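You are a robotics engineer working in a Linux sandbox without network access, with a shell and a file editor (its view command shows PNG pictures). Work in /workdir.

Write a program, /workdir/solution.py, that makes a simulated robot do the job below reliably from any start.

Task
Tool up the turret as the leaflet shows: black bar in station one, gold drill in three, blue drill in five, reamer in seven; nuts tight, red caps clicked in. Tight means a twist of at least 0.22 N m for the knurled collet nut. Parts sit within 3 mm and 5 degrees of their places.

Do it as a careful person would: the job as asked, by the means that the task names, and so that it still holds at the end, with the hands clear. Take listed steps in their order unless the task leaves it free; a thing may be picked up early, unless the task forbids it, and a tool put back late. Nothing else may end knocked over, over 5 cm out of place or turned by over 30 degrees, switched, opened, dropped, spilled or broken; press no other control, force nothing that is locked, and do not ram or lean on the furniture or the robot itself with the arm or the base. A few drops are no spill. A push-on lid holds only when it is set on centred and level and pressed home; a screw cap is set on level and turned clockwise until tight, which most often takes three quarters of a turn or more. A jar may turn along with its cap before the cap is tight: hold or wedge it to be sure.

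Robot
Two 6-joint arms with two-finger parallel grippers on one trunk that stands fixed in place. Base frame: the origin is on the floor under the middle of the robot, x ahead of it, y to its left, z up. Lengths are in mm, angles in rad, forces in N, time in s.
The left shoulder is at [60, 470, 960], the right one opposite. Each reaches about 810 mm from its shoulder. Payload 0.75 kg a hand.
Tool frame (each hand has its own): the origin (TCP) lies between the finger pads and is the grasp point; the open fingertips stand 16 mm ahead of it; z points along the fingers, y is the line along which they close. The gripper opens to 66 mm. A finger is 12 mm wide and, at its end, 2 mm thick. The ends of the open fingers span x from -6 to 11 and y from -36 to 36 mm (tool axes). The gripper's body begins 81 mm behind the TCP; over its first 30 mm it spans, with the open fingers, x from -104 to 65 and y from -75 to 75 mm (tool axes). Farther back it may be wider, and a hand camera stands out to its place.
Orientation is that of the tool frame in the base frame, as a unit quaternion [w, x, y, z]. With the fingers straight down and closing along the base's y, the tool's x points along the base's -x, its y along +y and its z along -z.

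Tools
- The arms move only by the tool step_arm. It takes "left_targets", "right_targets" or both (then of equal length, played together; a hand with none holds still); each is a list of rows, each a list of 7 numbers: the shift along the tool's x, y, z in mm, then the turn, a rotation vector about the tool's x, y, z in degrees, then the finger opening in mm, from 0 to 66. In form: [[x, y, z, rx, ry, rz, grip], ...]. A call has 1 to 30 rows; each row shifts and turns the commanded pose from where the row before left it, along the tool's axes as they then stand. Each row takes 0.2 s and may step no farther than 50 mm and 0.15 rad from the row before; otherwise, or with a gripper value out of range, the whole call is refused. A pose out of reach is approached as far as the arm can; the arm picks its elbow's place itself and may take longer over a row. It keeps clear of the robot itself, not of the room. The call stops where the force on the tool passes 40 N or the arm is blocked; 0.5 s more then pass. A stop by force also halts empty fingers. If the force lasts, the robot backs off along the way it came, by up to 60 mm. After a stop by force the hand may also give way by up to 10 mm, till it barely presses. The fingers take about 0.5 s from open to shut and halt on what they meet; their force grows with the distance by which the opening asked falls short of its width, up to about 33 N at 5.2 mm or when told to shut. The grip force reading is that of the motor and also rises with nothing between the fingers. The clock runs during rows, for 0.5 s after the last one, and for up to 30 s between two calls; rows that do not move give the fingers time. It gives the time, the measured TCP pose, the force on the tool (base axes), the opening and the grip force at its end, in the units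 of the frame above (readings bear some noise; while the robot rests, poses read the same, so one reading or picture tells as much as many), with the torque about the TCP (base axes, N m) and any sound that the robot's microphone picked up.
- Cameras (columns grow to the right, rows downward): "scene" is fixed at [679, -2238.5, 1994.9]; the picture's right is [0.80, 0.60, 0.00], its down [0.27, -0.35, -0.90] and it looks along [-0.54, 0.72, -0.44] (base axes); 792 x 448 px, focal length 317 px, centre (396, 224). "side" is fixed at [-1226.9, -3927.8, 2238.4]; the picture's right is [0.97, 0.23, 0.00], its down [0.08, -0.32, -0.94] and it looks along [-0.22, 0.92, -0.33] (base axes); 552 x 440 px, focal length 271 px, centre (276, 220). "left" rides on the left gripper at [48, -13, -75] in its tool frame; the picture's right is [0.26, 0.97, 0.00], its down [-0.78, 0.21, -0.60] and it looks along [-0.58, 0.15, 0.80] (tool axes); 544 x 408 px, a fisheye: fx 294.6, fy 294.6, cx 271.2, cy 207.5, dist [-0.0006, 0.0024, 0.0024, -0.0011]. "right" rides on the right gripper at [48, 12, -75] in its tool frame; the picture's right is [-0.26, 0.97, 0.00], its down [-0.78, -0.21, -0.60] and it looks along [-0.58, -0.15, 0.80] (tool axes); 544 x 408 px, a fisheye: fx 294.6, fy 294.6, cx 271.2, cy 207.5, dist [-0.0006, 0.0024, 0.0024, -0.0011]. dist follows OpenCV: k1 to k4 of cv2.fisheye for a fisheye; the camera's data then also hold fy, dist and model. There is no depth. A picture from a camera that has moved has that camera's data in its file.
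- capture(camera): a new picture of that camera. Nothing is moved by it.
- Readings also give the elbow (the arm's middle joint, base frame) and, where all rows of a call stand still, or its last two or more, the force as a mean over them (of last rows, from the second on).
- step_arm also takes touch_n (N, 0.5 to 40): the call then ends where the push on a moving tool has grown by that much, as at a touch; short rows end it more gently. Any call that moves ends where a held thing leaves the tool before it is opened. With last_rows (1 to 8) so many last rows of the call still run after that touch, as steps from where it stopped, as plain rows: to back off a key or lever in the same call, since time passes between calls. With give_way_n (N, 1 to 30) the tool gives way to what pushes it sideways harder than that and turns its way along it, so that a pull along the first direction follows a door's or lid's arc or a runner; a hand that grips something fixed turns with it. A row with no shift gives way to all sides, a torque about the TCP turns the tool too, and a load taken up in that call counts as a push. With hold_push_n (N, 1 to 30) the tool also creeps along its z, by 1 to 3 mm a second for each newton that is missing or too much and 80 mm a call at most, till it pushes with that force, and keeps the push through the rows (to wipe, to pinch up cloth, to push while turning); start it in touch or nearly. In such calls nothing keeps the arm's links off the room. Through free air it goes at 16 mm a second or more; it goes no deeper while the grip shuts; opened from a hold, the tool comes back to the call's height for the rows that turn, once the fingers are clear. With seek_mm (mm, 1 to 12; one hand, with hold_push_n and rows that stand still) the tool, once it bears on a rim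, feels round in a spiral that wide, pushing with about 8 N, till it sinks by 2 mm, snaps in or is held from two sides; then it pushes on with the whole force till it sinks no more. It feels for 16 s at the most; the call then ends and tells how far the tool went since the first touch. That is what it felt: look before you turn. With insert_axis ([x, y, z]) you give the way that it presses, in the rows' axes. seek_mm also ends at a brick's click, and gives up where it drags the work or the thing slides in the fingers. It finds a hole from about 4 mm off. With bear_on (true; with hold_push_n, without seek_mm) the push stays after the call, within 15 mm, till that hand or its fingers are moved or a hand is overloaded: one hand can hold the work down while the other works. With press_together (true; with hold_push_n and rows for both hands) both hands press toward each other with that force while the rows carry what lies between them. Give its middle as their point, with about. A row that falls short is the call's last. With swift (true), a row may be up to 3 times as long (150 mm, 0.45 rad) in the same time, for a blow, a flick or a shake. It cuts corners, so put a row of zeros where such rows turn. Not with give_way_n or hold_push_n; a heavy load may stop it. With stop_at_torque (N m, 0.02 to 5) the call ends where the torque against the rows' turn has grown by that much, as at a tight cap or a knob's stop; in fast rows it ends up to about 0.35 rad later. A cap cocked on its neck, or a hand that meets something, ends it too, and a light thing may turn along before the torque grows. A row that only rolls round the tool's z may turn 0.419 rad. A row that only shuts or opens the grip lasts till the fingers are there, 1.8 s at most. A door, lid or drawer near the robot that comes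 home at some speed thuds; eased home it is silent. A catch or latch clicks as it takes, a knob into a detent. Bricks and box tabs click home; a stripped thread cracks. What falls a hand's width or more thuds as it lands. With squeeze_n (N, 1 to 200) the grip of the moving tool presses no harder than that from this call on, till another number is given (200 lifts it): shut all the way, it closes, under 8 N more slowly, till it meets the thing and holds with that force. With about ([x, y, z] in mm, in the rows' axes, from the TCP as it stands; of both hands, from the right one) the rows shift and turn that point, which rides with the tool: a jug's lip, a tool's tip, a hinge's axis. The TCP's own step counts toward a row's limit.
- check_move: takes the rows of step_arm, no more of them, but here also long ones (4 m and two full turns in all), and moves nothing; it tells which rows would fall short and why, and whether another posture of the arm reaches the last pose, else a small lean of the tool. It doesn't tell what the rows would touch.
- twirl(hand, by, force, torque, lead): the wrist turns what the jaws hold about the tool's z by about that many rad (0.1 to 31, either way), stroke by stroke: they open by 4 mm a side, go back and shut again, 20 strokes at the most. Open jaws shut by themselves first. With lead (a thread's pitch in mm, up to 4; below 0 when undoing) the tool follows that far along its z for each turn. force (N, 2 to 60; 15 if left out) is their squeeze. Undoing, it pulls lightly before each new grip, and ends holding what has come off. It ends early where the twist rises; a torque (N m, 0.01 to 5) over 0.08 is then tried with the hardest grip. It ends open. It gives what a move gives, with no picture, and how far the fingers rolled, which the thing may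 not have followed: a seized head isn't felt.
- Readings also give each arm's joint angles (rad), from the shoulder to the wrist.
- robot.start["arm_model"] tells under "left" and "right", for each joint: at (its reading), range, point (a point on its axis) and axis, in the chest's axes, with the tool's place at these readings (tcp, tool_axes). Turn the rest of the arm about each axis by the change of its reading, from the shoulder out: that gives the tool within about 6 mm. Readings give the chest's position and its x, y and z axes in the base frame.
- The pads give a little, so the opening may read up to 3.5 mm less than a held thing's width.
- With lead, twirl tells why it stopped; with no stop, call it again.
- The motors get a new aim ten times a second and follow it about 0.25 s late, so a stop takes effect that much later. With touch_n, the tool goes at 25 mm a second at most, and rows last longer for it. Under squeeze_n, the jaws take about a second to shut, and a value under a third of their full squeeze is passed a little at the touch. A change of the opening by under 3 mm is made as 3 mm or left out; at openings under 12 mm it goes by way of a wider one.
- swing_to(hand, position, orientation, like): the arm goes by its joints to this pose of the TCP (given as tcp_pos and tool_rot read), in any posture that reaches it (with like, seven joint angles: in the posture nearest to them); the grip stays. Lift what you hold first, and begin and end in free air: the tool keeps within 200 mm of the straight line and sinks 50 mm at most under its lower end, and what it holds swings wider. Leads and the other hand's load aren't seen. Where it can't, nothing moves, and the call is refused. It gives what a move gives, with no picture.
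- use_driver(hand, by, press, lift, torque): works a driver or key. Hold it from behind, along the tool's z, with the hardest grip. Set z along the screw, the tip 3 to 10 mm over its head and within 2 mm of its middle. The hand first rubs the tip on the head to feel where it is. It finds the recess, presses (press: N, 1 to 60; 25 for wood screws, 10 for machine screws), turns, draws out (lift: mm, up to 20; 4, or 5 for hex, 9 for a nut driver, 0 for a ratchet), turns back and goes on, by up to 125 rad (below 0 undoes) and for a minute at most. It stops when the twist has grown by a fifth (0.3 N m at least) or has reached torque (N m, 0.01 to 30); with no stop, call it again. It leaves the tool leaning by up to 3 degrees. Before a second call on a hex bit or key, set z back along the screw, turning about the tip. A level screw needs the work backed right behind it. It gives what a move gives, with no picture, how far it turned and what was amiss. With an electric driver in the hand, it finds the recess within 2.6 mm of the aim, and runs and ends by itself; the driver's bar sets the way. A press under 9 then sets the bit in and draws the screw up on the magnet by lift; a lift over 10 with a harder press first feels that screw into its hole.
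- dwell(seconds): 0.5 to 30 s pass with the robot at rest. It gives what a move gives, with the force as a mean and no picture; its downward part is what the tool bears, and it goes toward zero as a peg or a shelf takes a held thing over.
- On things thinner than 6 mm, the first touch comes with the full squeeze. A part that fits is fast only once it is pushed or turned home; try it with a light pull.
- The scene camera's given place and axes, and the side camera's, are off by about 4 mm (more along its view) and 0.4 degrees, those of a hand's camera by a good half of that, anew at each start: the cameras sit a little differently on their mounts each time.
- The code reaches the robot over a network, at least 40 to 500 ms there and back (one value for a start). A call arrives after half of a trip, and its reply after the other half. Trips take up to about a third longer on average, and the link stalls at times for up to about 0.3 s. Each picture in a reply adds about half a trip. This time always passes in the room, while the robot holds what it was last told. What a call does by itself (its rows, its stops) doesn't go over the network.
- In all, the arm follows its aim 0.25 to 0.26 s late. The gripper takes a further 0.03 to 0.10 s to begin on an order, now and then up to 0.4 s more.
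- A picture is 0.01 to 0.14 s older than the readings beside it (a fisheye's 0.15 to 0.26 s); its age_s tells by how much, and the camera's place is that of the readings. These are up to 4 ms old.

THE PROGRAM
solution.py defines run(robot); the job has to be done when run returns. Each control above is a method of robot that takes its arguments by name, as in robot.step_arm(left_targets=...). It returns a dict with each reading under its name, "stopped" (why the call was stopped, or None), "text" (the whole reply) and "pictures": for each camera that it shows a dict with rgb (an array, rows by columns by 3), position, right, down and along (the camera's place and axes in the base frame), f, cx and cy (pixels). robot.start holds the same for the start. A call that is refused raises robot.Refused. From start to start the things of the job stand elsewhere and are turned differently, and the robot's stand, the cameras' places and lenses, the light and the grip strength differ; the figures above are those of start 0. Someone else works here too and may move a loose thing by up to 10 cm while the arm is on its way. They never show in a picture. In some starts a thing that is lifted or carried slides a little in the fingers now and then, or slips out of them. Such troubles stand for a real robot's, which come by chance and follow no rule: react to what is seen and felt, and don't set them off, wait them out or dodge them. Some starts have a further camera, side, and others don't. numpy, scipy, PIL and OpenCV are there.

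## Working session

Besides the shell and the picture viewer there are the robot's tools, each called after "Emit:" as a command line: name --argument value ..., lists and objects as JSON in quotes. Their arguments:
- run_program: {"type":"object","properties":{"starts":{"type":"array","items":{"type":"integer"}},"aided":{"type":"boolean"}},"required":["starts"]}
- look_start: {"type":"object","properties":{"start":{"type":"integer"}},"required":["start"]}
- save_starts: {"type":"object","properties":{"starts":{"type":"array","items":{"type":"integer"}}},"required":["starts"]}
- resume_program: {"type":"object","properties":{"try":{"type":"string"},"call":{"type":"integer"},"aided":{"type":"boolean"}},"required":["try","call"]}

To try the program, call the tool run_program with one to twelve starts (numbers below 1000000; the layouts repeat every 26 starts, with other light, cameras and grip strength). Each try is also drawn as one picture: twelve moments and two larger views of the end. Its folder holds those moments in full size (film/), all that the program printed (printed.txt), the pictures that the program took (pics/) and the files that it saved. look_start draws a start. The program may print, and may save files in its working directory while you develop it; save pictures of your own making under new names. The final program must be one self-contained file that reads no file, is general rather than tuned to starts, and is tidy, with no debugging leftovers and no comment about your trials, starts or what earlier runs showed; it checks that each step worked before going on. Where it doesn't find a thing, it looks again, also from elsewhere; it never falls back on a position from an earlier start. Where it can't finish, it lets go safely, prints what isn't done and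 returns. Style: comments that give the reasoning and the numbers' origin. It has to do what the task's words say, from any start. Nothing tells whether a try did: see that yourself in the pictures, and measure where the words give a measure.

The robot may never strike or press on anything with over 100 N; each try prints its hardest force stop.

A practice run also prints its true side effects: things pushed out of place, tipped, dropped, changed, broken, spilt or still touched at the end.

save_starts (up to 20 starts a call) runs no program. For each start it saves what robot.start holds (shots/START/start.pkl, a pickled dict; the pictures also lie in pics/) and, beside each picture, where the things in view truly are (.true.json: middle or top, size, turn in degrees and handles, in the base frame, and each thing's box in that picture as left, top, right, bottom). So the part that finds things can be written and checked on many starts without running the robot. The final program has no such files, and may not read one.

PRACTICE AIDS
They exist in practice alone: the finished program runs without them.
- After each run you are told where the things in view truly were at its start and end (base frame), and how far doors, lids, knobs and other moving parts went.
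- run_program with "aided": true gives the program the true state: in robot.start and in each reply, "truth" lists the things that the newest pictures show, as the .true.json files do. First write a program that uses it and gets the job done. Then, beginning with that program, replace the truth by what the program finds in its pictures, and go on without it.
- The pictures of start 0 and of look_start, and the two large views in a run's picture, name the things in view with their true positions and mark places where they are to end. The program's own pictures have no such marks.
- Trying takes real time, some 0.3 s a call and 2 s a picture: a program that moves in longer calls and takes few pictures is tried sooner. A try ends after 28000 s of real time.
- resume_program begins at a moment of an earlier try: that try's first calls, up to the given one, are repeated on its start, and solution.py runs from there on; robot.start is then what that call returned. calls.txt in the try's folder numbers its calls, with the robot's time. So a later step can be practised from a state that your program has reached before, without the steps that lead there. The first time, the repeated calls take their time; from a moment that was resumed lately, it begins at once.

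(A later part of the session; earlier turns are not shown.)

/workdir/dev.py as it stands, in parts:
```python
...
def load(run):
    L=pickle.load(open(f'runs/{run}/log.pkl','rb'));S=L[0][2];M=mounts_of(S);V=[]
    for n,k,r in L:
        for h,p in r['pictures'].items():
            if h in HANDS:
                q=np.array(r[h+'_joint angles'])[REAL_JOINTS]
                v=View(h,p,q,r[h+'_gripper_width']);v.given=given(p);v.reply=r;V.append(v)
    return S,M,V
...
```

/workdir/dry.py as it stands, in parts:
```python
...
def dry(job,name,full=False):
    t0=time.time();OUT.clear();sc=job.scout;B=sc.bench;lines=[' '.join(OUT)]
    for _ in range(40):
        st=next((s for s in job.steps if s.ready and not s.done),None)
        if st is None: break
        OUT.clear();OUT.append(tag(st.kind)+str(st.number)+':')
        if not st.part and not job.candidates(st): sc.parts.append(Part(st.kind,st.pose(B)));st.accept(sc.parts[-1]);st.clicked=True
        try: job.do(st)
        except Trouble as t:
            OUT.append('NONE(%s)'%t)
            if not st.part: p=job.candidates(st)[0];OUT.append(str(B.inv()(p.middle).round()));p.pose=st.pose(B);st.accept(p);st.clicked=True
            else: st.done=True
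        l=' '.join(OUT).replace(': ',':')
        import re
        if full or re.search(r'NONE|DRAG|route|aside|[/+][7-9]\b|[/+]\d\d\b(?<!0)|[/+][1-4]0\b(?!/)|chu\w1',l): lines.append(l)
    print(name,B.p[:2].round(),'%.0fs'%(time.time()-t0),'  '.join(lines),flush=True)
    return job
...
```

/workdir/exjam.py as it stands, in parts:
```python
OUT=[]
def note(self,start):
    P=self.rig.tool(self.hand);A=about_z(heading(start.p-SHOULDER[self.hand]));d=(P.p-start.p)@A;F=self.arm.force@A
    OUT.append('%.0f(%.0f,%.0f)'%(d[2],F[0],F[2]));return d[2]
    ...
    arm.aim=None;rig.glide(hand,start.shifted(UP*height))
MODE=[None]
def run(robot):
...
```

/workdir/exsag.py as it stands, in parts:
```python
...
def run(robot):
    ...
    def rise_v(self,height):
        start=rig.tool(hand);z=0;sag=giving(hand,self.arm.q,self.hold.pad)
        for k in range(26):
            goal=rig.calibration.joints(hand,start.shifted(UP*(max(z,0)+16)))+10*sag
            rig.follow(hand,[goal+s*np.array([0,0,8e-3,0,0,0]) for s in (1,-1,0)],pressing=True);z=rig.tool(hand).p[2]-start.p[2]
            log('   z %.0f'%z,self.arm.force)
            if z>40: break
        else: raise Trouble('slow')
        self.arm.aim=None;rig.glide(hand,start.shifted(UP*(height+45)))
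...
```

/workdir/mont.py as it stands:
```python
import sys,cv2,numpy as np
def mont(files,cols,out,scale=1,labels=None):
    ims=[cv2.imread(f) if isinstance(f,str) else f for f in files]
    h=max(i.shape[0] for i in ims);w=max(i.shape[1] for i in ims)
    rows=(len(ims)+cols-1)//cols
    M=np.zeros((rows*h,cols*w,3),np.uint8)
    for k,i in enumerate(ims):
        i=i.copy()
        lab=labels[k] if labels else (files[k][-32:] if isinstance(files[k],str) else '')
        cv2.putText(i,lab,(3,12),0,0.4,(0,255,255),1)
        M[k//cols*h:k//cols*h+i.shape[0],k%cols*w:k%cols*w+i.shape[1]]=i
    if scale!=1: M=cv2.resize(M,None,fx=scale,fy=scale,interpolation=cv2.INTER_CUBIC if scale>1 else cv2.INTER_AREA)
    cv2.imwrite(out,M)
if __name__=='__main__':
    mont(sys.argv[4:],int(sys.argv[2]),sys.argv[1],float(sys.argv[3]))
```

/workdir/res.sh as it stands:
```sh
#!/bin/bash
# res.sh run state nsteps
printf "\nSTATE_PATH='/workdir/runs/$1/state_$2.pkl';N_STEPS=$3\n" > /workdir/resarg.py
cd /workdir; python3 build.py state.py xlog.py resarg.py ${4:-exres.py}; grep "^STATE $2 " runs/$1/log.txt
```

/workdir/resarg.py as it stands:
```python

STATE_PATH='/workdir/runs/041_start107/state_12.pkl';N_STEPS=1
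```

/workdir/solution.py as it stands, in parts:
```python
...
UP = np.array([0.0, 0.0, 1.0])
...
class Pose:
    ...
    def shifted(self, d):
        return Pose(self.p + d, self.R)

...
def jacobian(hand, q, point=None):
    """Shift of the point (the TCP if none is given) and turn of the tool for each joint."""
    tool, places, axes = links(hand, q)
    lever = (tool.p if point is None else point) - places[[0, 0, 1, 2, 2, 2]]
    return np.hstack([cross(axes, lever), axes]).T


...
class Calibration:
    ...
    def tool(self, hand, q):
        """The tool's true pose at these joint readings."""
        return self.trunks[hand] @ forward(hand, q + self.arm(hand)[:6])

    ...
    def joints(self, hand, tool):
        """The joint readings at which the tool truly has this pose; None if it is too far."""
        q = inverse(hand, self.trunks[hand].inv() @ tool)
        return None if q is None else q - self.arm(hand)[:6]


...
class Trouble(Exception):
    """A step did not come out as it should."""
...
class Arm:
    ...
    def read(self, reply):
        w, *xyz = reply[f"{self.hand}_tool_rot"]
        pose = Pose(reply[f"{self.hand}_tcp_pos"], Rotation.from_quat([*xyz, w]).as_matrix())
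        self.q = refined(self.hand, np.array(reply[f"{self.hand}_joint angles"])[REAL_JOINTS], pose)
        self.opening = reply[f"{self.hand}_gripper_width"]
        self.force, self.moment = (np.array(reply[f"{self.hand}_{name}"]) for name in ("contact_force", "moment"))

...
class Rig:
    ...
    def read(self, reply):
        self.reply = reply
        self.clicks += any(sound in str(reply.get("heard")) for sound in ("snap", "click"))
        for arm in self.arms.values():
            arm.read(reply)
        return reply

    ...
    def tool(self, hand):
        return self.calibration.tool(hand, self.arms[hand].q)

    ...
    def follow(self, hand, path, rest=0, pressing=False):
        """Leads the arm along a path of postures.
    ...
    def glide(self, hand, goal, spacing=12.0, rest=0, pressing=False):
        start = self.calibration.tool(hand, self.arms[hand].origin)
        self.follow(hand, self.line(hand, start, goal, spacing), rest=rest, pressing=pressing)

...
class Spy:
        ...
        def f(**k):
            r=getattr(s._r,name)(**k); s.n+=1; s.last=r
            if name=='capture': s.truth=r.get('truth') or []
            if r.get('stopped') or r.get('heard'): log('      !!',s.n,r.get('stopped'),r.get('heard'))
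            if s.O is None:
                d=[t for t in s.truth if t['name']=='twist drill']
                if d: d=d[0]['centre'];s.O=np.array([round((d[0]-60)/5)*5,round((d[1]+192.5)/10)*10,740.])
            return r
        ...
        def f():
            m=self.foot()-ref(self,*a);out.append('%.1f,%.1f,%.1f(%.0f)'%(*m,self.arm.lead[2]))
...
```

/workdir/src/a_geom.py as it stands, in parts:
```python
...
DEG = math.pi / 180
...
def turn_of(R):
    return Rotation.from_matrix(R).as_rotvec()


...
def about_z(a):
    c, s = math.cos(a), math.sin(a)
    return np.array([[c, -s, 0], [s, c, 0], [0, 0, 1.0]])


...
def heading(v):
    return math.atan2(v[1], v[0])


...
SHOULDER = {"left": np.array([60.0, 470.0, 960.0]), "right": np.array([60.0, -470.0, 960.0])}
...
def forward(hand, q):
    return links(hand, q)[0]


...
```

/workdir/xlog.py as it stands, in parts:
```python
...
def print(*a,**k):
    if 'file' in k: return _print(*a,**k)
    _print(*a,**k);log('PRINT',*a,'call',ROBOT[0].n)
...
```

```bash
cd /workdir; grep -h -A2 "^TAKE chuck" runs/045*/log.txt runs/041*/log.txt runs/039*/log.txt | grep -v "^--" | cut -c1-170 | head -90
```

```text
TAKE chuck with the reamer left lean 30 h80 spin 320 open 58 cost 0.0 [-0.8 83.4 25.4] lift 62.0 call 0 t 902.4
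  confirm v [0, 1] [1, 1] a0.61 c1.00 d [ 3.8 -1.2 -0.9] 
JT 30 80 spin 320 ('plain', 10, 10) no rise 10 1(-2,-14) 1(4,-15) 1(5,-16) 2(9,-14) 2(7,-14) 2(1,-15) 3(2,-16) 4(2,-16) 4(2,-16) 4(1,-16)
TAKE chuck with the reamer left lean 30 h80 spin 320 open 58 cost 0.0 [-0.8 83.4 25.4] lift 62.0 call 26 t 929.1
  confirm v [2, 3] [1, 1] a0.65 c1.00 d [ 3.2 -1.2 -0.8] 
JT 30 80 spin 320 ('dither', 10, 10, 8, 0) slow 26 1(11,-14) 1(7,-15) 2(17,-14) 2(22,-15) 2(14,-16) 3(3,-16) 5(13,-12) 7(14,-11) 7(0,-15) 8(21,-11) 10(7,-15) 13(6,-13) 13
TAKE chuck with the reamer left lean 30 h80 spin 320 open 58 cost 0.0 [-0.8 83.4 25.4] lift 62.0 call 73 t 986.2
  confirm v [4, 5] [1, 1] a0.64 c1.00 d [ 2.9 -1.2 -0.9] 
  look v6 a0.66 n240 dfoot [-1.5  1.2  0.5] dax 1.5 corr [0.  0.1 0.1] 
TAKE chuck with the reamer left lean 30 h80 spin 320 open 58 cost 0.0 [-0.8 83.4 25.4] lift 62.0 call 133 t 1043.6
  confirm v [8, 9] [1, 1] a0.64 c1.00 d [ 3.2 -1.2 -0.9] 
JT 30 80 spin 320 ('twist', 10, 10, 4, 0) no rise 20 2(1,-12) 2(4,-13) 4(11,-12) 5(-0,-12) 5(1,-14) 6(16,-13) 6(8,-14) 7(4,-15) 11(19,-11) 11(3,-15) 14(14,-13) 14(6,-15) 
TAKE chuck with the reamer left lean 50 h48 spin 270 open 62 cost 0.8 [-0.8 83.4 25.4] lift 62.0 call 174 t 1094.0
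  confirm v [10, 11] [1, 1] a0.59 c1.00 d [ 1.6 -1.4  0. ] 
  look v12 a0.57 n238 dfoot [-0.1 -2.4  0.5] dax 1.7 corr [ 0.2 -0.1  0.2] 
TAKE chuck with the reamer left lean 50 h48 spin 270 open 62 cost 0.8 [-0.8 83.4 25.4] lift 62.0 call 235 t 1157.8
  confirm v [14, 15] [1, 1] a0.62 c1.00 d [ 1.4 -0.5 -0.1] 
  look v16 a0.56 n233 dfoot [ 0.  -2.7  0.8] dax 1.2 corr [0.3 0.1 0.1] 
TAKE chuck with the reamer left lean 50 h48 spin 270 open 62 cost 0.8 [-0.8 83.4 25.4] lift 62.0 call 293 t 1229.5
  confirm v [18, 19] [1, 1] a0.60 c1.00 d [ 0.8 -0.7 -0.1] 
  look v20 a0.58 n239 dfoot [-0.1 -1.5  0.4] dax 0.3 corr [0.4 0.2 0. ] 
TAKE chuck with the reamer left lean 50 h48 spin 270 open 62 cost 0.8 [-0.8 83.4 25.4] lift 62.0 call 348 t 1293.4
  confirm v [22, 23] [1, 1] a0.61 c1.00 d [ 0.6 -0.8 -0.1] 
  look v24 a0.57 n233 dfoot [ 0.5 -2.9  1. ] dax 1.4 corr [0.2 0.1 0.3] 
TAKE chuck with the reamer left lean 20 h80 spin 310 open 58 cost 0.0 [-0.8 83.4 25.4] lift 62.0 call 401 t 1357.3
  confirm v [26, 27] [1, 1] a0.63 c1.00 d [ 2.8 -1.3 -0.8] 
JT 20 80 spin 310 ('plain', 10, 10) no rise 13 1(8,-13) 1(10,-12) 1(2,-14) 4(-4,-14) 5(-0,-15) 5(8,-12) 6(9,-15) 7(5,-14) 8(5,-14) 8(2,-14) 9(0,-14) 10(4,-15) 10(4,-15)
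TAKE chuck with the reamer left lean 20 h80 spin 310 open 58 cost 0.0 [-0.8 83.4 25.4] lift 62.0 call 431 t 1392.8
  confirm v [28, 29] [1, 1] a0.59 c1.00 d [ 2.9 -1.  -0.8] 
  look v30 a0.62 n225 dfoot [ 1.4 -1.4 -3.1] dax 0.2 corr [0.1 0.1 0.1] 
TAKE chuck with the reamer left lean 20 h80 spin 310 open 58 cost 0.0 [-0.8 83.4 25.4] lift 62.0 call 494 t 1464.0
  confirm v [32, 33] [1, 1] a0.61 c1.00 d [ 3.1 -1.  -0.8] 
JT 20 80 spin 310 ('slow', 10, 10, 6) slow 26 1(4,-14) 1(1,-15) 4(6,-15) 4(10,-16) 4(7,-18) 4(32,-13) 4(2,-20) 4(31,-12) 7(-1,-15) 10(16,-14) 11(13,-15) 14(2,-15) 13(35,-
TAKE chuck with the reamer left lean 20 h80 spin 310 open 58 cost 0.0 [-0.8 83.4 25.4] lift 62.0 call 547 t 1515.4
  confirm v [34, 35] [1, 1] a0.64 c1.00 d [ 2.9 -1.  -0.9] 
JT 20 80 spin 310 ('twist', 10, 10, 4, 0) no rise 14 1(-2,-12) 2(3,-13) 2(25,-12) 3(21,-11) 5(20,-10) 5(8,-14) 6(16,-13) 7(10,-15) 9(22,-11) 9(26,-12) 7(9,-20) 7(16,-17) 
TAKE chuck with the reamer left lean 60 h48 spin 270 open 62 cost 1.0 [-0.8 83.4 25.4] lift 62.0 call 578 t 1552.8
  confirm v [36, 37] [1, 1] a0.63 c1.00 d [ 1.9 -1.1  0.3] 
  look v38 a0.61 n259 dfoot [ 0.3 -2.2  0.7] dax 0.7 corr [0.  0.3 0.1] 
TAKE chuck with the reamer left lean 60 h48 spin 270 open 62 cost 1.0 [-0.8 83.4 25.4] lift 62.0 call 636 t 1614.8
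  confirm v [40, 41] [1, 1] a0.62 c1.00 d [ 1.5 -0.6  0.3] 
  look v42 a0.61 n266 dfoot [ 0.7 -3.8  0.8] dax 2.6 corr [0.1 0.3 0.3] 
TAKE chuck with the reamer left lean 60 h48 spin 270 open 62 cost 1.0 [-0.8 83.4 25.4] lift 62.0 call 694 t 1687.5
  confirm v [44, 45] [1, 1] a0.63 c1.00 d [ 1.3 -0.7  0.4] 
  look v46 a0.61 n257 dfoot [ 0.2 -2.7  0.1] dax 0.7 corr [ 0.  -0.   0.3] 
TAKE chuck with the reamer left lean 60 h48 spin 270 open 62 cost 1.0 [-0.8 83.4 25.4] lift 62.0 call 752 t 1754.3
  confirm v [48, 49] [1, 1] a0.64 c1.00 d [ 1.3 -0.9  0.3] 
  look v50 a0.64 n256 dfoot [ 0.1 -2.1  0.4] dax 0.7 corr [0.2 0.2 0. ] 
TAKE chuck with the reamer left lean 30 h80 spin 350 open 58 cost 0.0 [-0.8 83.4 25.4] lift 62.0 call 598 t 902.3
  confirm v [87, 88] [1, 1] a0.63 c1.00 d [ 3.1 -0.6 -0.8] 
      !! 619 stopped in row 1 (left hand): the force on the tool passed its limit at 40 N (the readings are from after the stop); the commanded pose is now the measured o
TAKE chuck with the reamer left lean 30 h80 spin 10 open 58 cost 0.2 [ 0.9 82.9 26.5] lift 57.0 call 588 t 872.4
  confirm v [90, 91] [1, 1] a0.68 c0.88 d [-0.2 -0.5 -0.8] 
  look v92 a0.74 n238 dfoot [-3.8 -0.2 -0.1] dax 1.7 corr [ 0. -0.  0.] 
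TAKE chuck with the reamer left lean 30 h80 spin 30 open 58 cost 0.2 [-82.9  -0.5  25.1] lift 62.0 call 692 t 1001.6
PRINT At the chuck with the reamer for station 7: the right arm has no clear way. call 692
 AT the boring holder of station 1 v [111, 102, 110] a0.45 c1.00 n535 [ 1.4  0.9 46.1] home False T[224.4  36.4 -46. ] t0/3 y95 t 1057.8
TAKE chuck with the reamer left lean 30 h80 spin 110 open 58 cost 0.2 [-83.4  -0.4  26.1] lift 57.0 call 730 t 1057.8
  confirm v [114, 115] [1, 1] a0.68 c0.68 d [ 0.  -0.1 -0.4] 
  look v116 a0.67 n241 dfoot [-0.7  0.   0.7] dax 0.4 corr [-0.1 -0.1  0.3] 
TAKE chuck with the gold drill right lean 20 h80 spin 280 open 58 cost 0.1 [ -0.  -83.1  25.4] lift 62.0 call 767 t 1314.6
  confirm v [98, 99] [1, 1] a0.67 c1.00 d [ 1.   0.3 -0.3] 
  look v100 a0.66 n225 dfoot [-3.8 -2.  -0. ] dax 4.2 corr [-0.2 -0.2  0.1] 
TAKE chuck with the gold drill right lean 20 h80 spin 240 open 58 cost 0.1 [-82.2   0.5  25.5] lift 62.0 call 908 t 1495.9
PRINT At the chuck with the gold drill for station 3: the left arm has no clear way. call 908
PRINT Withdrawing: the left arm has no clear way. call 908
TAKE chuck with the gold drill right lean 20 h80 spin 90 open 58 cost 0.0 [-82.8  -0.2  26. ] lift 57.0 call 947 t 1561.1
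  confirm v [123, 124] [1, 1] a0.67 c1.00 d [ 0.3 -0.2 -0.9] 
  look v125 a0.66 n221 dfoot [-1.2 -0.8 -0.2] dax 1.7 corr [-0.1  0.  -0.2] 
TAKE chuck with the gold drill right lean 20 h80 spin 20 open 58 cost 0.0 [  0.1 -82.5  25. ] lift 62.0 call 844 t 1542.4
  confirm v [102, 103] [1, 1] a0.67 c1.00 d [-0.3  0.2 -0.3] 
  look v104 a0.67 n221 dfoot [-0.4 -0.  -0.5] dax 1.0 corr [-0.1  0.2  0.1] 
TAKE chuck with the gold drill right lean 20 h80 spin 200 open 58 cost 0.0 [-82.8   0.3  26. ] lift 62.0 call 949 t 1689.2
PRINT At the chuck with the gold drill for station 3: the left arm has no clear way. call 949
PRINT Withdrawing: the left arm has no clear way. call 949
TAKE chuck with the gold drill right lean 20 h80 spin 130 open 58 cost 0.0 [-82.8   0.   25.9] lift 62.0 call 1026 t 1815.3
  confirm v [132, 133] [1, 1] a0.66 c1.00 d [-0.4 -0.8 -0.4] 
      !! 1044 stopped in row 1 (right hand): the force on the tool passed its limit at 40 N (the readings are from after the stop); the commanded pose is now the measured
TAKE chuck with the reamer left lean 30 h80 spin 20 open 58 cost 0.2 [ 0.5 83.  26.6] lift 57.0 call 681 t 1094.3
  confirm v [114, 115] [1, 1] a0.68 c0.88 d [ 0.2 -0.3 -0.8] 
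  look v116 a0.71 n236 dfoot [-2.9 -0.9 -0.6] dax 1.4 corr [ 0.  -0.1  0.2] 
TAKE chuck with the reamer left lean 30 h80 spin 60 open 58 cost 0.3 [-82.6  -0.3  25.7] lift 62.0 call 778 t 1229.2
PRINT At the chuck with the reamer for station 7: the right arm has no clear way. call 778
 AT the boring holder of station 1 v [128, 137, 127, 136, 126] a0.50 c0.84 n707 [ 0.3  0.6 26. ] home True T[ 93.9 400.5 -26. ] t0/0 y149 t 1294.3
TAKE chuck with the reamer left lean 30 h80 spin 80 open 58 cost 0.2 [-82.9   0.1  25.9] lift 62.0 call 817 t 1294.3
  confirm v [139, 140] [1, 1] a0.68 c0.89 d [ 0.1 -0.4 -0.2] 
  look v141 a0.66 n236 dfoot [-1.4  0.4  0.7] dax 0.4 corr [-0.1 -0.3  0.2] 
TAKE chuck with the gold drill right lean 20 h80 spin 10 open 58 cost 0.0 [  0.2 -83.1  24.9] lift 62.0 call 1018 t 2142.8
  confirm v [145, 146] [1, 1] a0.64 c0.99 d [-0.4  1.1 -0.4] 
      !! 1030 stopped in row 3 (right hand): the force on the tool passed its limit at 40 N (the readings are from after the stop); the commanded pose is now the measured
```

```bash
cd /workdir; sed -n 120,219p src/c_bench.py
```

```text
    """Where hands, cameras and bench truly are, from every picture that shows the fixtures.

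    The readings come from the motors. What they are off by is, to about 0.1 degrees and 0.3 mm,
    a fixed angle at each joint. Each arm thus has 18 unknowns: six joint offsets, the camera's
    place on its mount and the arm's on the trunk. The bench has four: its place and its turn.
    So that what has been found stays valid, the bench is kept where it was first seen, and what
    is learnt of its place moves the robot instead.
    """

    ARM_DOUBT = np.r_[np.array([1.5, 1.0, 1.0, 4.0, 3.0, 4.0]) * DEG, spread([2, 2, 3], 0.3), spread(2.0, 0.3)]
    BENCH_DOUBT = np.array([500, 500, 30, 0.3])
    PICTURE_DOUBT = np.diag(spread(0.5, 0.12) ** 2)  # play in the joints, steps of their encoders

    def __init__(self):
        self.guess = np.zeros(40)
        self.x = np.zeros(40)
        self.prior = np.diag(np.r_[self.ARM_DOUBT, self.ARM_DOUBT, self.BENCH_DOUBT] ** -2.0)
        self.doubt = np.linalg.inv(self.prior)
        self.sightings = []
        self.mount_sightings = []
        self.bench = Pose(np.zeros(3))
        self.mounts, self.trunks = {}, {}
        self.update()

    def arm(self, hand):
        return self.x[18 * HANDS.index(hand):][:18]

    def put_bench(self, origin):
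        self.x[36:39] = self.guess[36:39] = origin
        self.bench = Pose(origin)
        self.update()

    def update(self):
        robot = self.bench @ Pose(self.x[36:39], about_z(self.x[39])).inv()
        for hand in HANDS:
            error = self.arm(hand)
            self.mounts[hand] = MOUNTS[hand].nudged(error[6:12])
            self.trunks[hand] = robot @ Pose(error[12:15]) @ Pose(np.zeros(3)).turned(turn(error[15:]), SHOULDER[hand])

    def tool(self, hand, q):
        """The tool's true pose at these joint readings."""
        return self.trunks[hand] @ forward(hand, q + self.arm(hand)[:6])

    def camera(self, hand, q):
        """The camera's true pose, and how it moves against the bench with each unknown."""
        tool, mount, trunk = self.tool(hand, q), self.mounts[hand], self.trunks[hand]
        camera = tool @ mount
        J = np.zeros((6, 40))
        own = J[:, 18 * HANDS.index(hand):][:, :18]
        own[:, :6] = jacobian(hand, q + self.arm(hand)[:6], trunk.inv()(camera.p))
        own[:3, 6:9] = own[3:, 9:12] = tool.R
        own[:, 12:] = np.eye(6)
        own[:3, 15:] = cross(np.eye(3), camera.p - SHOULDER[hand]).T
        J[:3, 36:39] = -np.eye(3)
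        J[:, 39] = -np.r_[cross(UP, camera.p - self.bench.p), UP]
        return camera, J

    def predict(self, hand, q):
        camera, J = self.camera(hand, q)
        return camera, J @ self.doubt @ J.T + self.PICTURE_DOUBT

    def add(self, hand, q, camera, information, pull):
        """Takes in a camera pose that was fitted to the fixtures."""
        # Without its prior the fit would have ended here; a picture's own errors cap its weight.
        camera = camera.nudged(np.linalg.solve(information + np.diag(spread(30, 6) ** -2), pull))
        information = information @ np.linalg.inv(np.eye(6) + self.PICTURE_DOUBT @ information)
        self.sightings.append((hand, q, camera, information))
        # The first pictures were taken from all over; of the later ones the newest are enough.
        del self.sightings[40:-60]
        self.solve(4 if len(self.sightings) < 8 else 1)

    def add_mount(self, hand, mount, information):
        """Takes in a place of the camera that was fitted to the fingers."""
        floor = np.diag(spread(0.4, 0.3) ** 2)
        information = information @ np.linalg.inv(np.eye(6) + floor @ information)
        self.mount_sightings.append((hand, mount, information))
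        self.solve(1)

    def solve(self, rounds):
        for _ in range(rounds):
            A, b = self.prior.copy(), self.prior @ (self.guess - self.x)
            for hand, q, seen, information in self.sightings:
                camera, J = self.camera(hand, q)
                miss = camera.step_to(seen)
                # A picture that was fitted wrongly must not drag the others along.
                weight = 1.0 if len(self.sightings) < 8 else 1 / (1 + miss @ information @ miss / 25)
                A += weight * J.T @ information @ J
                b += weight * J.T @ information @ miss
            for hand, mount, information in self.mount_sightings:
                at = slice(18 * HANDS.index(hand) + 6, 18 * HANDS.index(hand) + 12)
                A[at, at] += information
                b[at] += information @ self.mounts[hand].step_to(mount)
            self.doubt = np.linalg.inv(A)
            self.x = self.x + self.doubt @ b
            self.update()

    def joints(self, hand, tool):
        """The joint readings at which the tool truly has this pose; None if it is too far."""
        q = inverse(hand, self.trunks[hand].inv() @ tool)
        return None if q is None else q - self.arm(hand)[:6]
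```

```bash
cd /workdir; ulimit -v 3000000; cat > t55.py <<'EOF'
from dev import *
S=pickle.load(open(f'runs/{sys.argv[1]}/servo.pkl','rb'));P0=None;prev=None;out=[]
for s in S:
    if s['load'] and not prev['load']:
        h=s['hand'];P0=forward(h,s['q0']);A=about_z(heading(P0.p-SHOULDER[h]));out=[];print('\ncall',s['call'],s['load'],'hand dir',(P0.R[:,2]@A).round(2),end=': ');n=0;z=0
    if s['load'] and P0 and s['hand']==h and z<40 and n<int(sys.argv[2]) and (len(sys.argv)<4 or sys.argv[3] in s['load']):
        P=forward(h,s['q']);d=(P.p-P0.p)@A;r=turn_of(P.R@P0.R.T)/DEG@A;F=s['F']@A;M=s['M']@A;z=d[2];n+=1
        print('%.1f,%.1f,%.0f[%.1f,%.1f](%.0f,%.0f|%.1f,%.1f)'%(*d,*r[:2],F[0],F[2],*M[:2]),end=' ')
    prev=s
EOF
python3 t55.py 046_start107 12; python3 t55.py 045_start107 9 | head -14
```

```text
call 11 chuck with the reamer hand dir [ 0.51  0.03 -0.86]: -2.9,-0.0,1[0.0,1.0](17,-21|0.0,0.1) -2.9,0.0,2[-0.2,1.0](21,-22|-0.1,0.0) -2.9,-0.1,2[-0.3,1.2](8,-21|0.1,-0.2) -2.9,-0.1,2[-0.2,1.2](8,-19|-0.1,0.0) -2.9,-0.0,3[-0.2,1.2](16,-19|-0.2,0.1) -3.1,0.0,3[-0.3,1.2](12,-19|-0.1,-0.0) -3.0,-0.0,3[-0.2,1.2](26,-16|-0.2,0.3) -3.1,-0.1,3[-0.2,1.2](20,-18|-0.1,0.2) -3.1,0.0,3[-0.1,1.3](11,-21|-0.2,-0.1) -3.3,0.0,3[-0.2,1.4](16,-22|-0.1,-0.1) -3.2,-0.0,3[-0.2,1.3](6,-21|-0.2,-0.2) -3.3,0.1,4[-0.2,1.4](12,-19|-0.2,0.1) 
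call 10 chuck with the reamer hand dir [ 0.51  0.02 -0.86]: -0.8,0.7,1[0.2,0.6](-2,-14|-0.1,-0.3) -0.8,0.7,1[0.2,0.7](4,-15|-0.0,-0.3) -1.1,0.4,1[0.1,0.8](5,-16|-0.1,-0.3) -1.0,0.1,2[0.5,0.7](9,-14|0.1,-0.0) -0.8,-0.1,2[0.5,0.7](7,-14|0.0,-0.2) -0.8,0.0,3[0.6,0.8](1,-15|0.0,-0.2) -0.9,-0.0,4[0.6,0.8](2,-16|0.1,-0.3) -0.8,0.0,4[0.6,0.8](2,-16|0.0,-0.3) -0.7,0.1,4[0.6,0.8](2,-16|0.0,-0.2) 
call 36 chuck with the reamer hand dir [ 0.51  0.03 -0.86]: -1.8,0.2,1[0.1,0.7](11,-14|0.0,-0.1) -1.7,0.2,1[0.2,0.6](7,-15|0.0,-0.2) -2.1,0.2,2[0.3,0.8](17,-14|0.2,0.3) -2.3,0.4,2[0.2,1.0](22,-15|-0.1,0.3) -2.3,0.3,2[0.1,0.7](14,-16|0.1,-0.1) -2.1,0.3,3[0.2,0.8](3,-16|0.1,-0.3) -1.8,0.1,5[0.2,0.9](13,-12|0.2,0.2) -1.3,0.3,7[0.2,0.8](14,-11|0.1,0.5) -1.4,0.2,7[0.2,0.9](0,-15|0.0,-0.1) 
call 83 chuck with the reamer hand dir [ 0.51  0.02 -0.86]: -1.6,0.1,1[0.0,0.9](3,-14|-0.0,-0.2) -1.7,0.3,1[0.1,0.9](5,-15|0.0,-0.3) -1.3,0.4,2[0.1,0.9](8,-14|0.1,0.3) -1.8,0.4,2[0.1,0.9](24,-12|0.0,0.2) -1.1,0.5,3[-0.1,0.8](-3,-15|0.1,-0.1) -2.3,0.3,4[0.1,0.6](24,-13|0.1,-0.0) -1.6,0.7,7[-0.1,0.8](-2,-16|-0.0,-0.0) -1.7,0.2,9[0.0,0.8](13,-14|0.1,-0.3) -1.7,0.5,11[0.0,0.9](2,-16|0.1,-0.2) 
call 143 chuck with the reamer hand dir [ 0.51  0.03 -0.86]: -1.0,0.3,2[0.0,1.0](1,-12|0.1,0.1) -0.8,0.1,2[-0.1,0.9](4,-13|0.1,-0.2) -0.8,0.7,3[-0.2,0.9](11,-12|0.1,0.2) -0.5,0.9,5[-0.2,1.1](-0,-12|0.0,0.0) -0.4,0.7,5[-0.0,1.1](1,-14|0.0,-0.1) 0.0,0.8,6[-0.1,1.0](16,-13|0.1,0.3) -0.1,1.0,6[-0.1,1.0](8,-14|0.1,0.1) -0.4,0.7,7[-0.2,1.1](4,-15|0.0,-0.1) 0.4,0.7,11[-0.1,0.9](19,-11|0.0,0.5) 
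call 188 chuck with the reamer hand dir [ 0.42 -0.59 -0.69]: -0.6,0.1,1[0.3,0.5](21,-17|0.1,-0.1) -0.7,0.1,1[0.3,0.5](16,-17|0.1,-0.2) -0.7,0.1,1[0.3,0.5](10,-17|0.1,-0.4) -0.6,0.6,2[0.3,0.7](3,-17|0.1,-0.4) -0.6,0.8,3[0.4,0.8](12,-16|0.1,-0.0) -0.3,0.6,5[0.2,0.7](8,-16|0.1,-0.2) -0.5,0.5,7[0.2,0.7](8,-16|0.1,-0.1) 0.0,1.0,11[0.3,0.4](16,-16|0.1,-0.1) -0.5,0.8,13[0.2,0.8](6,-15|0.1,-0.2) 
call 247 chuck with the reamer hand dir [ 0.42 -0.59 -0.69]: -0.6,0.5,0[-0.0,0.7](4,-16|-0.0,-0.3) -0.6,0.6,0[0.1,0.7](3,-16|0.1,-0.4) -0.6,0.1,2[-0.0,0.6](21,-15|0.2,0.1) -0.8,0.5,5[-0.1,0.6](3,-14|0.1,-0.3) -0.8,0.6,5[-0.1,0.7](2,-16|0.1,-0.4) 0.0,0.7,6[-0.0,0.8](12,-13|0.1,0.0) 0.1,0.5,9[-0.2,0.5](20,-16|-0.0,0.1) -0.0,0.4,12[-0.0,0.4](21,-17|0.0,-0.1) -0.1,0.6,14[-0.0,0.3](13,-16|0.1,-0.2) 
call 305 chuck with the reamer hand dir [ 0.42 -0.59 -0.69]: -0.4,-0.2,1[0.5,0.6](12,-16|-0.1,-0.1) -0.2,-0.2,1[0.6,0.5](12,-17|-0.0,-0.1) -0.3,-0.3,3[0.6,0.6](-0,-16|0.1,-0.3) -0.5,-0.3,5[0.5,0.5](21,-17|0.2,-0.2) -0.5,-0.0,6[0.5,0.4](10,-16|0.3,-0.2) -0.1,0.2,9[0.6,0.5](0,-16|0.0,-0.2) 0.1,0.2,11[0.6,0.4](15,-15|0.3,-0.0) -0.0,0.2,14[0.5,0.5](9,-15|0.1,0.1) 0.4,0.1,15[0.5,0.2](19,-16|0.2,-0.1) 
call 360 chuck with the reamer hand dir [ 0.42 -0.59 -0.69]: -0.7,0.5,0[0.1,0.5](8,-16|0.0,-0.3) -0.7,0.5,1[0.2,0.5](9,-17|0.0,-0.3) -0.9,0.7,3[0.1,0.4](22,-15|0.1,0.1) -0.7,0.6,4[0.1,0.2](20,-16|0.1,-0.1) 0.1,1.1,8[0.4,0.4](20,-16|0.2,0.1) 0.1,0.6,10[0.4,0.3](20,-16|0.2,-0.0) 0.0,0.3,13[0.5,0.1](20,-15|0.1,-0.1) -0.0,0.6,15[0.4,0.2](19,-17|0.1,-0.2) -0.3,0.1,19[0.4,0.0](21,-15|0.1,-0.2) 
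call 412 chuck with the reamer hand dir [ 0.34 -0.   -0.94]: -1.4,0.5,1[0.1,0.5](8,-13|0.1,-0.2) -1.4,0.5,1[0.1,0.5](10,-12|0.1,-0.2) -1.8,0.5,1[0.1,0.6](2,-14|0.1,-0.2) -1.5,0.5,4[0.1,0.7](-4,-14|0.2,-0.1) -1.6,0.6,5[0.2,0.9](-0,-15|0.2,-0.2) -1.5,0.6,5[0.2,0.9](8,-12|0.1,0.2) -1.2,0.7,6[0.1,0.7](9,-15|0.1,-0.1) -1.2,0.6,7[0.1,0.7](5,-14|0.0,-0.2) -1.4,0.5,8[0.1,0.7](5,-14|0.1,-0.1) 
call 444 chuck with the reamer hand dir [ 0.35 -0.   -0.94]: -1.8,0.5,1[0.0,0.8](-1,-14|0.1,-0.1) -2.1,0.6,2[-0.1,0.9](4,-14|0.1,-0.2) -2.1,0.8,2[-0.0,0.9](20,-17|0.1,-0.0) -2.0,0.8,2[-0.0,0.9](7,-17|0.1,-0.2) -2.1,1.0,4[-0.0,0.9](28,-12|-0.0,0.3) -2.4,0.9,4[-0.1,1.0](16,-15|-0.1,0.1) -2.5,1.0,4[-0.1,1.0](24,-16|-0.0,0.0) -1.8,0.7,7[-0.1,1.0](15,-13|-0.1,0.1) -2.3,1.0,8[-0.1,1.2](9,-13|0.1,0.1) 
call 507 chuck with the reamer hand dir [ 0.35 -0.01 -0.94]: -1.3,0.4,1[0.0,0.4](4,-14|0.1,-0.3) -1.4,0.3,1[0.0,0.4](0,-15|0.1,-0.3) -2.0,0.5,4[-0.1,0.9](6,-15|-0.1,0.3) -2.0,0.6,4[-0.1,0.9](10,-16|0.0,-0.2) -2.1,0.6,4[-0.1,0.9](7,-18|-0.1,-0.2) -2.0,0.6,4[0.0,0.8](32,-13|-0.0,0.3) -1.9,0.6,4[0.1,0.8](2,-20|-0.1,-0.1) -2.1,0.3,4[0.1,0.5](31,-12|-0.0,0.2) -1.8,1.0,8[0.2,0.7](-1,-15|-0.0,0.1) 
call 557 chuck with the reamer hand dir [ 0.34 -0.   -0.94]: -1.3,0.1,1[-0.1,0.6](-2,-12|0.1,-0.1) -1.4,0.3,2[-0.0,0.6](3,-13|0.2,-0.2) -1.5,0.8,2[-0.3,0.6](25,-12|-0.0,0.2) -1.6,0.5,3[-0.3,0.6](21,-11|0.0,0.3) -1.4,0.9,5[-0.3,0.7](20,-10|0.0,0.4) -1.4,0.7,5[-0.2,0.7](8,-14|0.0,-0.1) -1.6,0.7,6[-0.2,0.6](16,-13|-0.0,0.2) -1.4,0.6,7[-0.1,0.5](10,-15|0.0,-0.0) -1.1,0.7,9[-0.3,0.5](22,-11|-0.0,0.4) 
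call 590 chuck with the reamer hand dir [ 0.48 -0.69 -0.55]: -0.2,0.1,0[0.1,0.5](10,-18|-0.0,-0.2) -0.3,0.1,0[0.2,0.5](10,-18|-0.1,-0.2) -0.3,0.8,1[0.2,0.7](8,-19|-0.1,-0.2) 0.0,0.5,2[0.1,0.6](9,-16|0.1,-0.1) 0.1,0.4,5[0.2,0.4](9,-17|0.1,-0.1) 0.4,0.7,8[0.3,0.5](16,-17|0.1,-0.1) 0.4,0.8,11[0.3,0.6](14,-16|0.1,-0.1) 0.6,0.7,12[0.3,0.6](12,-16|0.2,-0.2) 0.4,0.7,14[0.3,0.6](13,-17|0.1,-0.1) 
```

```bash
cd /workdir; python3 - <<'EOF'
s=open('exsag.py').read()
s=s.replace("start.shifted(UP*(max(z,0)+16)))+10*sag","start.shifted(UP*(max(z,0)+6)))+15*sag").replace("[goal+s*np.array([0,0,8e-3,0,0,0]) for s in (1,-1,0)]","[goal]").replace("range(26)","range(40)")
open('exsag.py','w').write(s)
EOF
./res.sh 041_start107 12 1 exsag.py; cat >> solution.py <<'EOF'
HAND='left'
HOLDS=[(30,80),(60,48),(50,48)]
EOF
```

```text
STATE 12 call 598 t 902.3
```

Emit:
resume_program --try "041_start107" --call 598 --aided true

```text
start 107: the program ran to its end; ended at 944 s after 49 calls; force stops 0; side effects: collet nut is still touched; picture: runs/047_start107/film.png
truly, at the start (base frame, mm): boring holder middle [440.0, 299.0, 775.0], turned 180.0 degrees; boring holder middle [378.0, 109.0, 775.0], turned 173.0 degrees; reducing sleeve middle [482.0, -414.0, 759.0], turned -146.0 degrees; collet holder middle [363.0, 344.0, 778.0], turned -130.0 degrees; collet holder middle [660.0, 129.0, 778.0], turned -146.0 degrees; spring collet middle [628.0, -424.0, 759.0], turned -170.0 degrees; short spot drill middle [605.0, -338.0, 785.0], turned -90.0 degrees; knurled collet nut middle [564.0, 439.0, 753.0], turned 29.0 degrees; knurled collet nut middle [453.0, 175.0, 753.0], turned 19.0 degrees; blanking cap middle [392.0, -34.0, 754.0], turned -164.0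 degrees; blanking cap middle [383.0, -262.0, 754.0], turned -64.0 degrees; blanking cap middle [387.0, -170.0, 754.0], turned -80.0 degrees; blanking cap middle [418.0, -95.0, 754.0], turned 11.0 degrees
truly, at the end (base frame, mm): reducing sleeve middle [735.0, -190.0, 759.0], turned -180.0 degrees; boring holder middle [378.0, 109.0, 775.0], turned 173.0 degrees; reducing sleeve middle [482.0, -414.0, 759.0], turned -146.0 degrees; collet holder middle [545.0, 103.0, 814.0], turned -123.0 degrees; spring collet middle [545.0, -63.0, 835.0], turned 115.0 degrees; collet holder middle [545.0, -63.0, 804.0], turned -138.0 degrees; spring collet middle [544.0, 102.0, 845.0], turned 57.0 degrees; twist drill middle [545.0, -62.0, 872.0], turned -77.0 degrees; reamer middle [544.0, 102.0, 877.0], turned -134.0 degrees; knurled collet nut middle [545.0, 102.0, 855.0], turned 4.0 degrees; blanking cap middle [604.0, 79.0, 802.0], turned -179.0 degrees; blanking cap middle [604.0, -39.0, 802.0], turned 155.0 degrees; blanking cap middle [486.0, -39.0, 802.0], turned 115.0 degrees; blanking cap middle [486.0, 79.0, 802.0], turned 115.0 degrees; leaflet middle [839.0, 100.0, 873.0], turned -80.0 degrees
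TROUBLE slow
```

```bash
cd /workdir; grep -h "^SAG\|^DIFF\|TROUBLE" runs/047*/log.txt | cut -c1-330; ulimit -v 3000000; python3 t55.py 047_start107 14
```

```text
PRINT TROUBLE slow call 49

call 10 chuck with the reamer hand dir [ 0.51  0.03 -0.86]: -0.3,-0.4,0[-0.1,0.2](-3,-13|0.1,-0.2) -0.3,-0.4,0[-0.2,0.2](-2,-13|0.1,-0.2) -0.1,-0.5,0[-0.2,0.2](-0,-14|0.1,-0.2) 0.2,-0.3,1[-0.2,0.1](1,-13|0.1,-0.1) 0.2,-0.2,1[-0.2,0.1](8,-14|0.0,-0.0) 0.3,-0.2,1[-0.2,0.1](1,-12|0.0,-0.2) 0.2,-0.3,2[-0.2,0.1](8,-13|0.0,-0.1) 0.1,-0.2,2[-0.2,0.1](8,-13|-0.0,-0.1) 0.2,-0.1,2[-0.2,0.1](7,-13|0.0,-0.1) 0.2,-0.3,2[-0.2,0.1](5,-14|0.0,-0.2) 0.1,-0.2,3[-0.2,0.1](10,-13|0.1,-0.2) 0.2,-0.3,3[-0.2,0.1](6,-13|0.0,-0.1) 0.1,-0.2,3[-0.2,0.1](5,-15|0.0,-0.2) 0.2,-0.3,3[-0.2,0.1](4,-13|0.1,-0.2) 
```

```bash
cd /workdir; ulimit -v 3000000; python3 t55.py 041_start107 14 chuck| grep chuck; python3 t55.py 041_start118 14 chuck | grep chuck;python3 t55.py 039_start2 14 chuck | grep chuck; python3 t55.py 043_start107 9 chuck | grep chuck | head -5;  python3 t55.py 041_start109 6 holder | grep holder
```

```text
call 610 chuck with the reamer hand dir [ 0.5   0.01 -0.87]: -0.7,-0.1,0[0.1,0.3](11,-10|0.0,-0.3) -1.0,0.1,1[0.0,0.4](13,-10|0.0,0.2) -0.7,0.1,1[-0.1,0.3](2,-13|-0.0,0.1) 0.4,-0.1,2[0.1,-0.1](2,-14|-0.0,0.3) 1.1,-1.1,2[-0.0,-0.3](8,-19|0.0,0.2) 1.2,-1.1,3[-0.0,-0.4](10,-22|-0.1,-0.0) 1.2,-0.9,3[0.1,-0.3](21,-24|-0.0,0.5) 1.7,-0.8,4[0.1,-0.4](15,-27|0.0,-0.1) 1.9,-0.5,6[-0.1,-0.2](23,-30|0.1,-0.1) 1.8,-0.6,6[-0.2,-0.1](-2,-3|0.0,-0.1) -0.8,-0.2,3[-0.2,0.7](10,-11|0.1,-0.3) -0.4,-0.3,3[0.1,0.7](-1,-11|0.0,0.1) 1.8,-0.9,4[-0.3,-0.1](15,-13|0.2,0.5) 1.9,-0.7,5[-0.4,-0.2](11,-15|0.0,0.6) 
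call 854 chuck with the gold drill hand dir [ 0.3  -0.01 -0.96]: -1.9,-0.3,0[-0.1,1.0](0,-10|0.1,-0.1) 0.3,-0.3,1[-0.1,0.2](14,-11|0.0,0.3) 1.1,-0.0,4[-0.1,-0.2](5,-14|-0.1,0.3) 2.3,-0.2,12[0.1,-0.9](3,-14|-0.2,-0.0) 1.3,-0.7,30[0.1,-0.7](3,-14|0.1,-0.2) -0.8,-1.1,45[-0.1,0.2](3,-14|-0.0,-0.1) 
call 1037 chuck with the gold drill hand dir [ 0.3  -0.01 -0.95]: -1.7,0.1,0[0.1,0.7](5,-12|-0.0,-0.3) -1.7,0.3,0[-0.2,0.7](7,-11|0.0,0.3) 1.0,0.6,2[-0.2,-0.1](10,-14|-0.0,0.5) 1.0,0.4,2[0.1,-0.2](14,-20|-0.2,0.3) 1.1,0.4,2[0.1,-0.2](16,-22|0.1,0.4) 0.9,0.4,3[0.1,-0.2](20,-27|0.1,0.4) 1.1,0.4,3[0.1,-0.2](22,-30|0.1,0.5) 1.0,-0.1,4[0.1,-0.2](-2,-1|0.1,-0.2) -1.4,-0.1,2[0.1,0.6](5,-11|-0.0,-0.3) -1.3,-0.2,2[0.0,0.6](3,-12|0.1,0.2) 1.1,0.3,3[0.2,-0.1](9,-14|0.0,0.4) 1.2,0.5,3[0.2,-0.2](12,-19|-0.0,0.5) 1.3,0.6,3[0.1,-0.2](10,-23|0.1,0.3) 1.3,0.6,3[0.1,-0.3](7,-28|0.1,0.1) 
call 1028 chuck with the gold drill hand dir [ 0.32 -0.01 -0.95]: -1.9,0.4,1[0.1,0.9](4,-13|-0.1,-0.0) -4.3,1.0,3[0.2,1.9](14,-30|0.1,-0.3) -4.7,1.1,5[0.3,2.2](3,0|0.0,0.3) -5.1,1.2,5[0.3,2.3](4,-16|0.1,-0.5) -7.3,2.1,12[0.5,3.9](15,-26|0.1,-0.4) -9.6,2.8,16[0.5,5.4](3,-2|-0.0,0.2) -10.1,2.8,16[0.6,5.6](1,-16|0.1,-0.3) -11.1,2.7,44[0.6,5.5](2,0|-0.0,-0.0) 
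call 1086 chuck with the gold drill hand dir [-0.18 -0.59 -0.79]: -0.1,0.1,0[0.1,0.1](8,-7|-0.1,-0.2) 0.2,-0.4,17[0.2,0.5](4,-14|0.0,-0.5) -2.6,-0.5,37[0.2,1.1](4,-14|0.1,-0.3) 0.3,0.6,55[-0.0,0.4](2,-14|0.2,-0.1) 
call 1219 chuck with the gold drill hand dir [-0.19 -0.58 -0.79]: 0.1,0.1,0[0.1,0.1](4,-11|-0.0,-0.7) 0.6,0.4,18[0.4,0.7](6,-17|-0.0,-0.7) -2.2,0.4,39[0.4,0.5](11,-13|0.1,-0.2) -1.3,0.2,54[0.2,0.8](3,-14|0.2,-0.2) 
call 12 chuck with the reamer hand dir [ 0.36 -0.48 -0.8 ]: -0.7,0.2,0[0.4,0.3](9,-10|-0.0,-0.3) -0.5,-0.1,1[0.2,0.2](17,-12|0.2,0.0) -0.4,-0.0,1[0.0,0.1](12,-16|0.2,0.0) -0.2,0.4,4[-0.3,0.1](-4,-15|0.2,0.0) 0.0,-0.1,4[-0.2,0.0](29,-20|0.1,0.2) 0.0,-0.2,3[-0.3,0.2](22,-23|-0.1,0.3) 0.1,-0.3,3[-0.0,0.0](28,-25|-0.0,0.4) 0.1,-0.3,3[-0.0,0.0](15,-30|0.1,0.1) -0.9,-0.3,0[0.2,0.3](1,-3|-0.1,0.1) 
call 38 chuck with the reamer hand dir [ 0.41 -0.59 -0.69]: -0.2,-0.1,0[-0.0,0.2](18,-9|-0.1,-0.1) -0.3,-0.2,0[0.0,0.3](10,-13|-0.0,-0.1) -0.1,-0.2,1[0.0,0.0](12,-16|0.0,0.0) -0.0,0.1,3[-0.1,-0.1](1,-17|0.1,-0.0) 0.1,0.2,3[-0.2,0.3](-3,-20|0.1,-0.1) 0.4,0.1,3[-0.2,0.3](4,-24|0.1,0.1) 0.4,0.1,4[-0.1,0.1](18,-27|0.2,0.4) 0.3,0.1,4[-0.0,0.1](23,-30|0.3,0.3) -0.7,0.1,2[0.2,0.2](3,-3|-0.2,-0.0) 
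call 66 chuck with the reamer hand dir [ 0.47 -0.69 -0.54]: -0.4,0.3,0[0.3,0.5](20,-12|-0.1,-0.0) -0.8,0.3,1[0.4,0.1](5,-13|0.2,0.0) -0.3,0.7,6[-0.1,-0.3](-4,-11|0.3,0.0) 0.6,1.0,15[-0.3,0.5](12,-19|0.1,-0.1) 0.5,0.9,14[-0.1,0.3](31,-24|0.1,0.2) -0.6,0.7,12[0.4,0.3](-2,-2|-0.1,-0.2) 
call 91 chuck with the reamer hand dir [ 0.85 -0.4  -0.34]: -0.1,0.1,0[0.3,0.7](12,-13|-0.0,-0.2) -0.4,0.6,2[0.2,0.1](-0,-9|0.1,0.4) -0.5,0.5,3[-0.0,0.1](5,-17|0.2,0.1) -0.1,0.6,4[-0.3,0.0](5,-18|0.1,0.4) 0.3,0.1,4[0.1,-0.4](4,-21|-0.1,0.2) 0.3,0.2,4[-0.3,-0.2](8,-27|0.3,0.2) 0.3,0.4,5[-0.5,-0.0](4,-29|0.1,0.1) 0.4,0.0,5[-0.1,-0.4](8,-34|-0.1,0.4) 0.5,-0.1,5[-0.0,-0.3](-0,1|-0.2,0.0) 
call 118 chuck with the reamer hand dir [ 0.41 -0.59 -0.7 ]: -0.7,-0.3,0[0.2,0.2](23,-12|0.0,-0.2) -0.9,0.3,2[0.3,0.2](-1,-14|0.1,-0.3) -0.8,0.6,4[-0.2,0.2](0,-14|0.3,-0.1) 0.0,0.4,5[-0.2,0.1](11,-18|-0.0,0.1) 0.1,0.4,6[-0.3,0.2](12,-20|0.3,0.2) 0.3,0.4,6[-0.3,0.2](25,-25|0.1,0.2) -0.5,0.7,3[0.0,0.3](3,-2|-0.2,-0.0) 
call 295 collet holder hand dir [ 0.38  0.02 -0.92]: -2.6,-0.3,0[0.1,1.0](0,-8|0.0,-0.1) 2.1,-0.1,4[-0.2,-0.5](12,-10|0.1,0.2) 2.9,0.8,12[0.2,-0.8](11,-10|-0.1,-0.2) -3.2,0.3,24[0.1,0.5](3,-11|-0.0,-0.1) 0.7,0.3,30[-0.1,-0.1](-12,-5|-0.0,-0.1) -34.8,-90.8,96[1.0,1.0](1,0|0.0,0.1) 
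call 385 collet holder hand dir [-0.44 -0.33 -0.84]: -1.8,-0.3,1[0.0,0.6](12,-12|-0.1,-0.3) 0.5,0.1,9[0.1,-0.1](6,-11|0.1,-0.0) 1.4,-0.3,22[-0.0,-0.3](13,-11|0.1,-0.4) 72.1,-447.4,128[11.2,-83.8](2,-0|0.1,0.1) 
call 961 boring holder hand dir [-0.31 -0.35 -0.89]: -1.7,-0.3,3[-0.1,0.5](5,-11|0.0,-0.2) -0.4,-0.3,10[0.0,-0.1](-0,-12|0.1,-0.3) 0.0,-0.9,22[-0.1,0.1](-0,-10|-0.0,-0.2) 268.6,-343.6,80[-3.6,0.2](-20,-4|-0.1,0.1) 
call 1082 boring holder hand dir [-0.36 -0.3  -0.88]: -2.2,-0.1,1[0.1,0.6](3,-9|-0.1,-0.2) 0.2,-0.2,8[-0.0,-0.2](1,-10|0.1,-0.2) 0.0,-0.4,22[0.0,-0.1](1,-11|0.1,-0.2) 244.2,32.3,94[-6.1,0.2](-14,-3|-0.1,0.2) 
call 1162 boring holder hand dir [ 0.46  0.25 -0.85]: -2.2,0.9,0[0.2,0.9](2,-8|-0.0,-0.2) 2.0,-1.1,3[-0.2,-0.4](9,-10|0.0,0.2) 3.2,0.1,12[0.2,-1.0](10,-10|-0.1,-0.1) 0.3,0.6,22[-0.0,-0.2](9,-12|-0.0,-0.1) 27.1,284.3,86[-0.6,1.1](10,-2|-0.0,0.2) 
call 1232 boring holder hand dir [ 0.54  0.02 -0.84]: -1.3,-0.2,0[-0.1,0.5](2,-7|-0.1,-0.3) 0.2,0.3,2[0.1,0.0](11,-8|-0.1,0.2) 0.8,-0.4,4[-0.1,-0.2](8,-12|0.0,-0.1) 3.3,-0.9,17[-0.0,-1.2](22,-10|-0.0,0.2) -1.4,0.2,17[-0.0,0.3](7,-12|-0.1,-0.2) 2.2,0.4,26[0.1,-0.5](6,-10|-0.0,0.1) 
```

```bash
cd /workdir; python3 - <<'EOF'
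s=open('exjam.py').read()
a=s.index('def note');b=s.index('MODE=[None]')
s=s[:a]+'''def note(self,start,pull):
    P=self.rig.tool(self.hand);A=about_z(heading(start.p-SHOULDER[self.hand]));d=(P.p-start.p)@A;F=self.arm.force@A
    OUT.append('%.0f:%.1f,%.0f(%.0f,%.0f)'%(pull,d[0],d[2],F[0],F[2]));return d[2]
ELBOW=np.array([0,0,1e-3,0,0,0])
def rise_v(self,height):
    rig,hand,arm=self.rig,self.hand,self.arm;start=rig.tool(hand);gain,dith,soft=MODE[0]
    z=0;pull=14;drift=np.zeros(6);stalled=False;tries=0
    lever=jacobian(hand,arm.q,forward(hand,arm.q)(self.hold.pad))[2];way=lever*[1,1,soft,1,1,1];lift=way/(way@lever)
    at=lambda up:rig.calibration.joints(hand,start.shifted(UP*up))
    for k in range(40):
        z0=z
        drift=np.clip(drift+gain*(at(z)-arm.q),-.012,.012)
        goal=at(z+3)+pull*lift+drift
        rig.follow(hand,[goal+s*dith*ELBOW for s in ((1,-1,0) if stalled and dith else (0,))],pressing=True);z=note(self,start,pull)
        if z>40: break
        stalled=z-z0<2
        pull+=np.clip(4-(z-z0),-4,3)
        if arm.force[2]<-24:
            pull,drift=10,0*drift;tries+=1;OUT.append('RESET')
            if tries>2: raise Trouble('no rise')
    else: raise Trouble('slow')
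    arm.aim=None;rig.glide(hand,start.shifted(UP*height))
'''+s[b:]
open('exjam.py','w').write(s)
EOF
./res.sh 041_start107 12 1 exjam.py; cat >> solution.py <<'EOF'
HAND='left'
HOLDS=[(l,h,m) for l,h in ((30,80),(50,48),(20,80)) for m in ((0,0,1.2),(.5,0,1.2),(0,8,1.2),(.5,8,1.2),(0,0,1.6),(.5,8,1.6))]
EOF
```

```text
STATE 12 call 598 t 902.3
```

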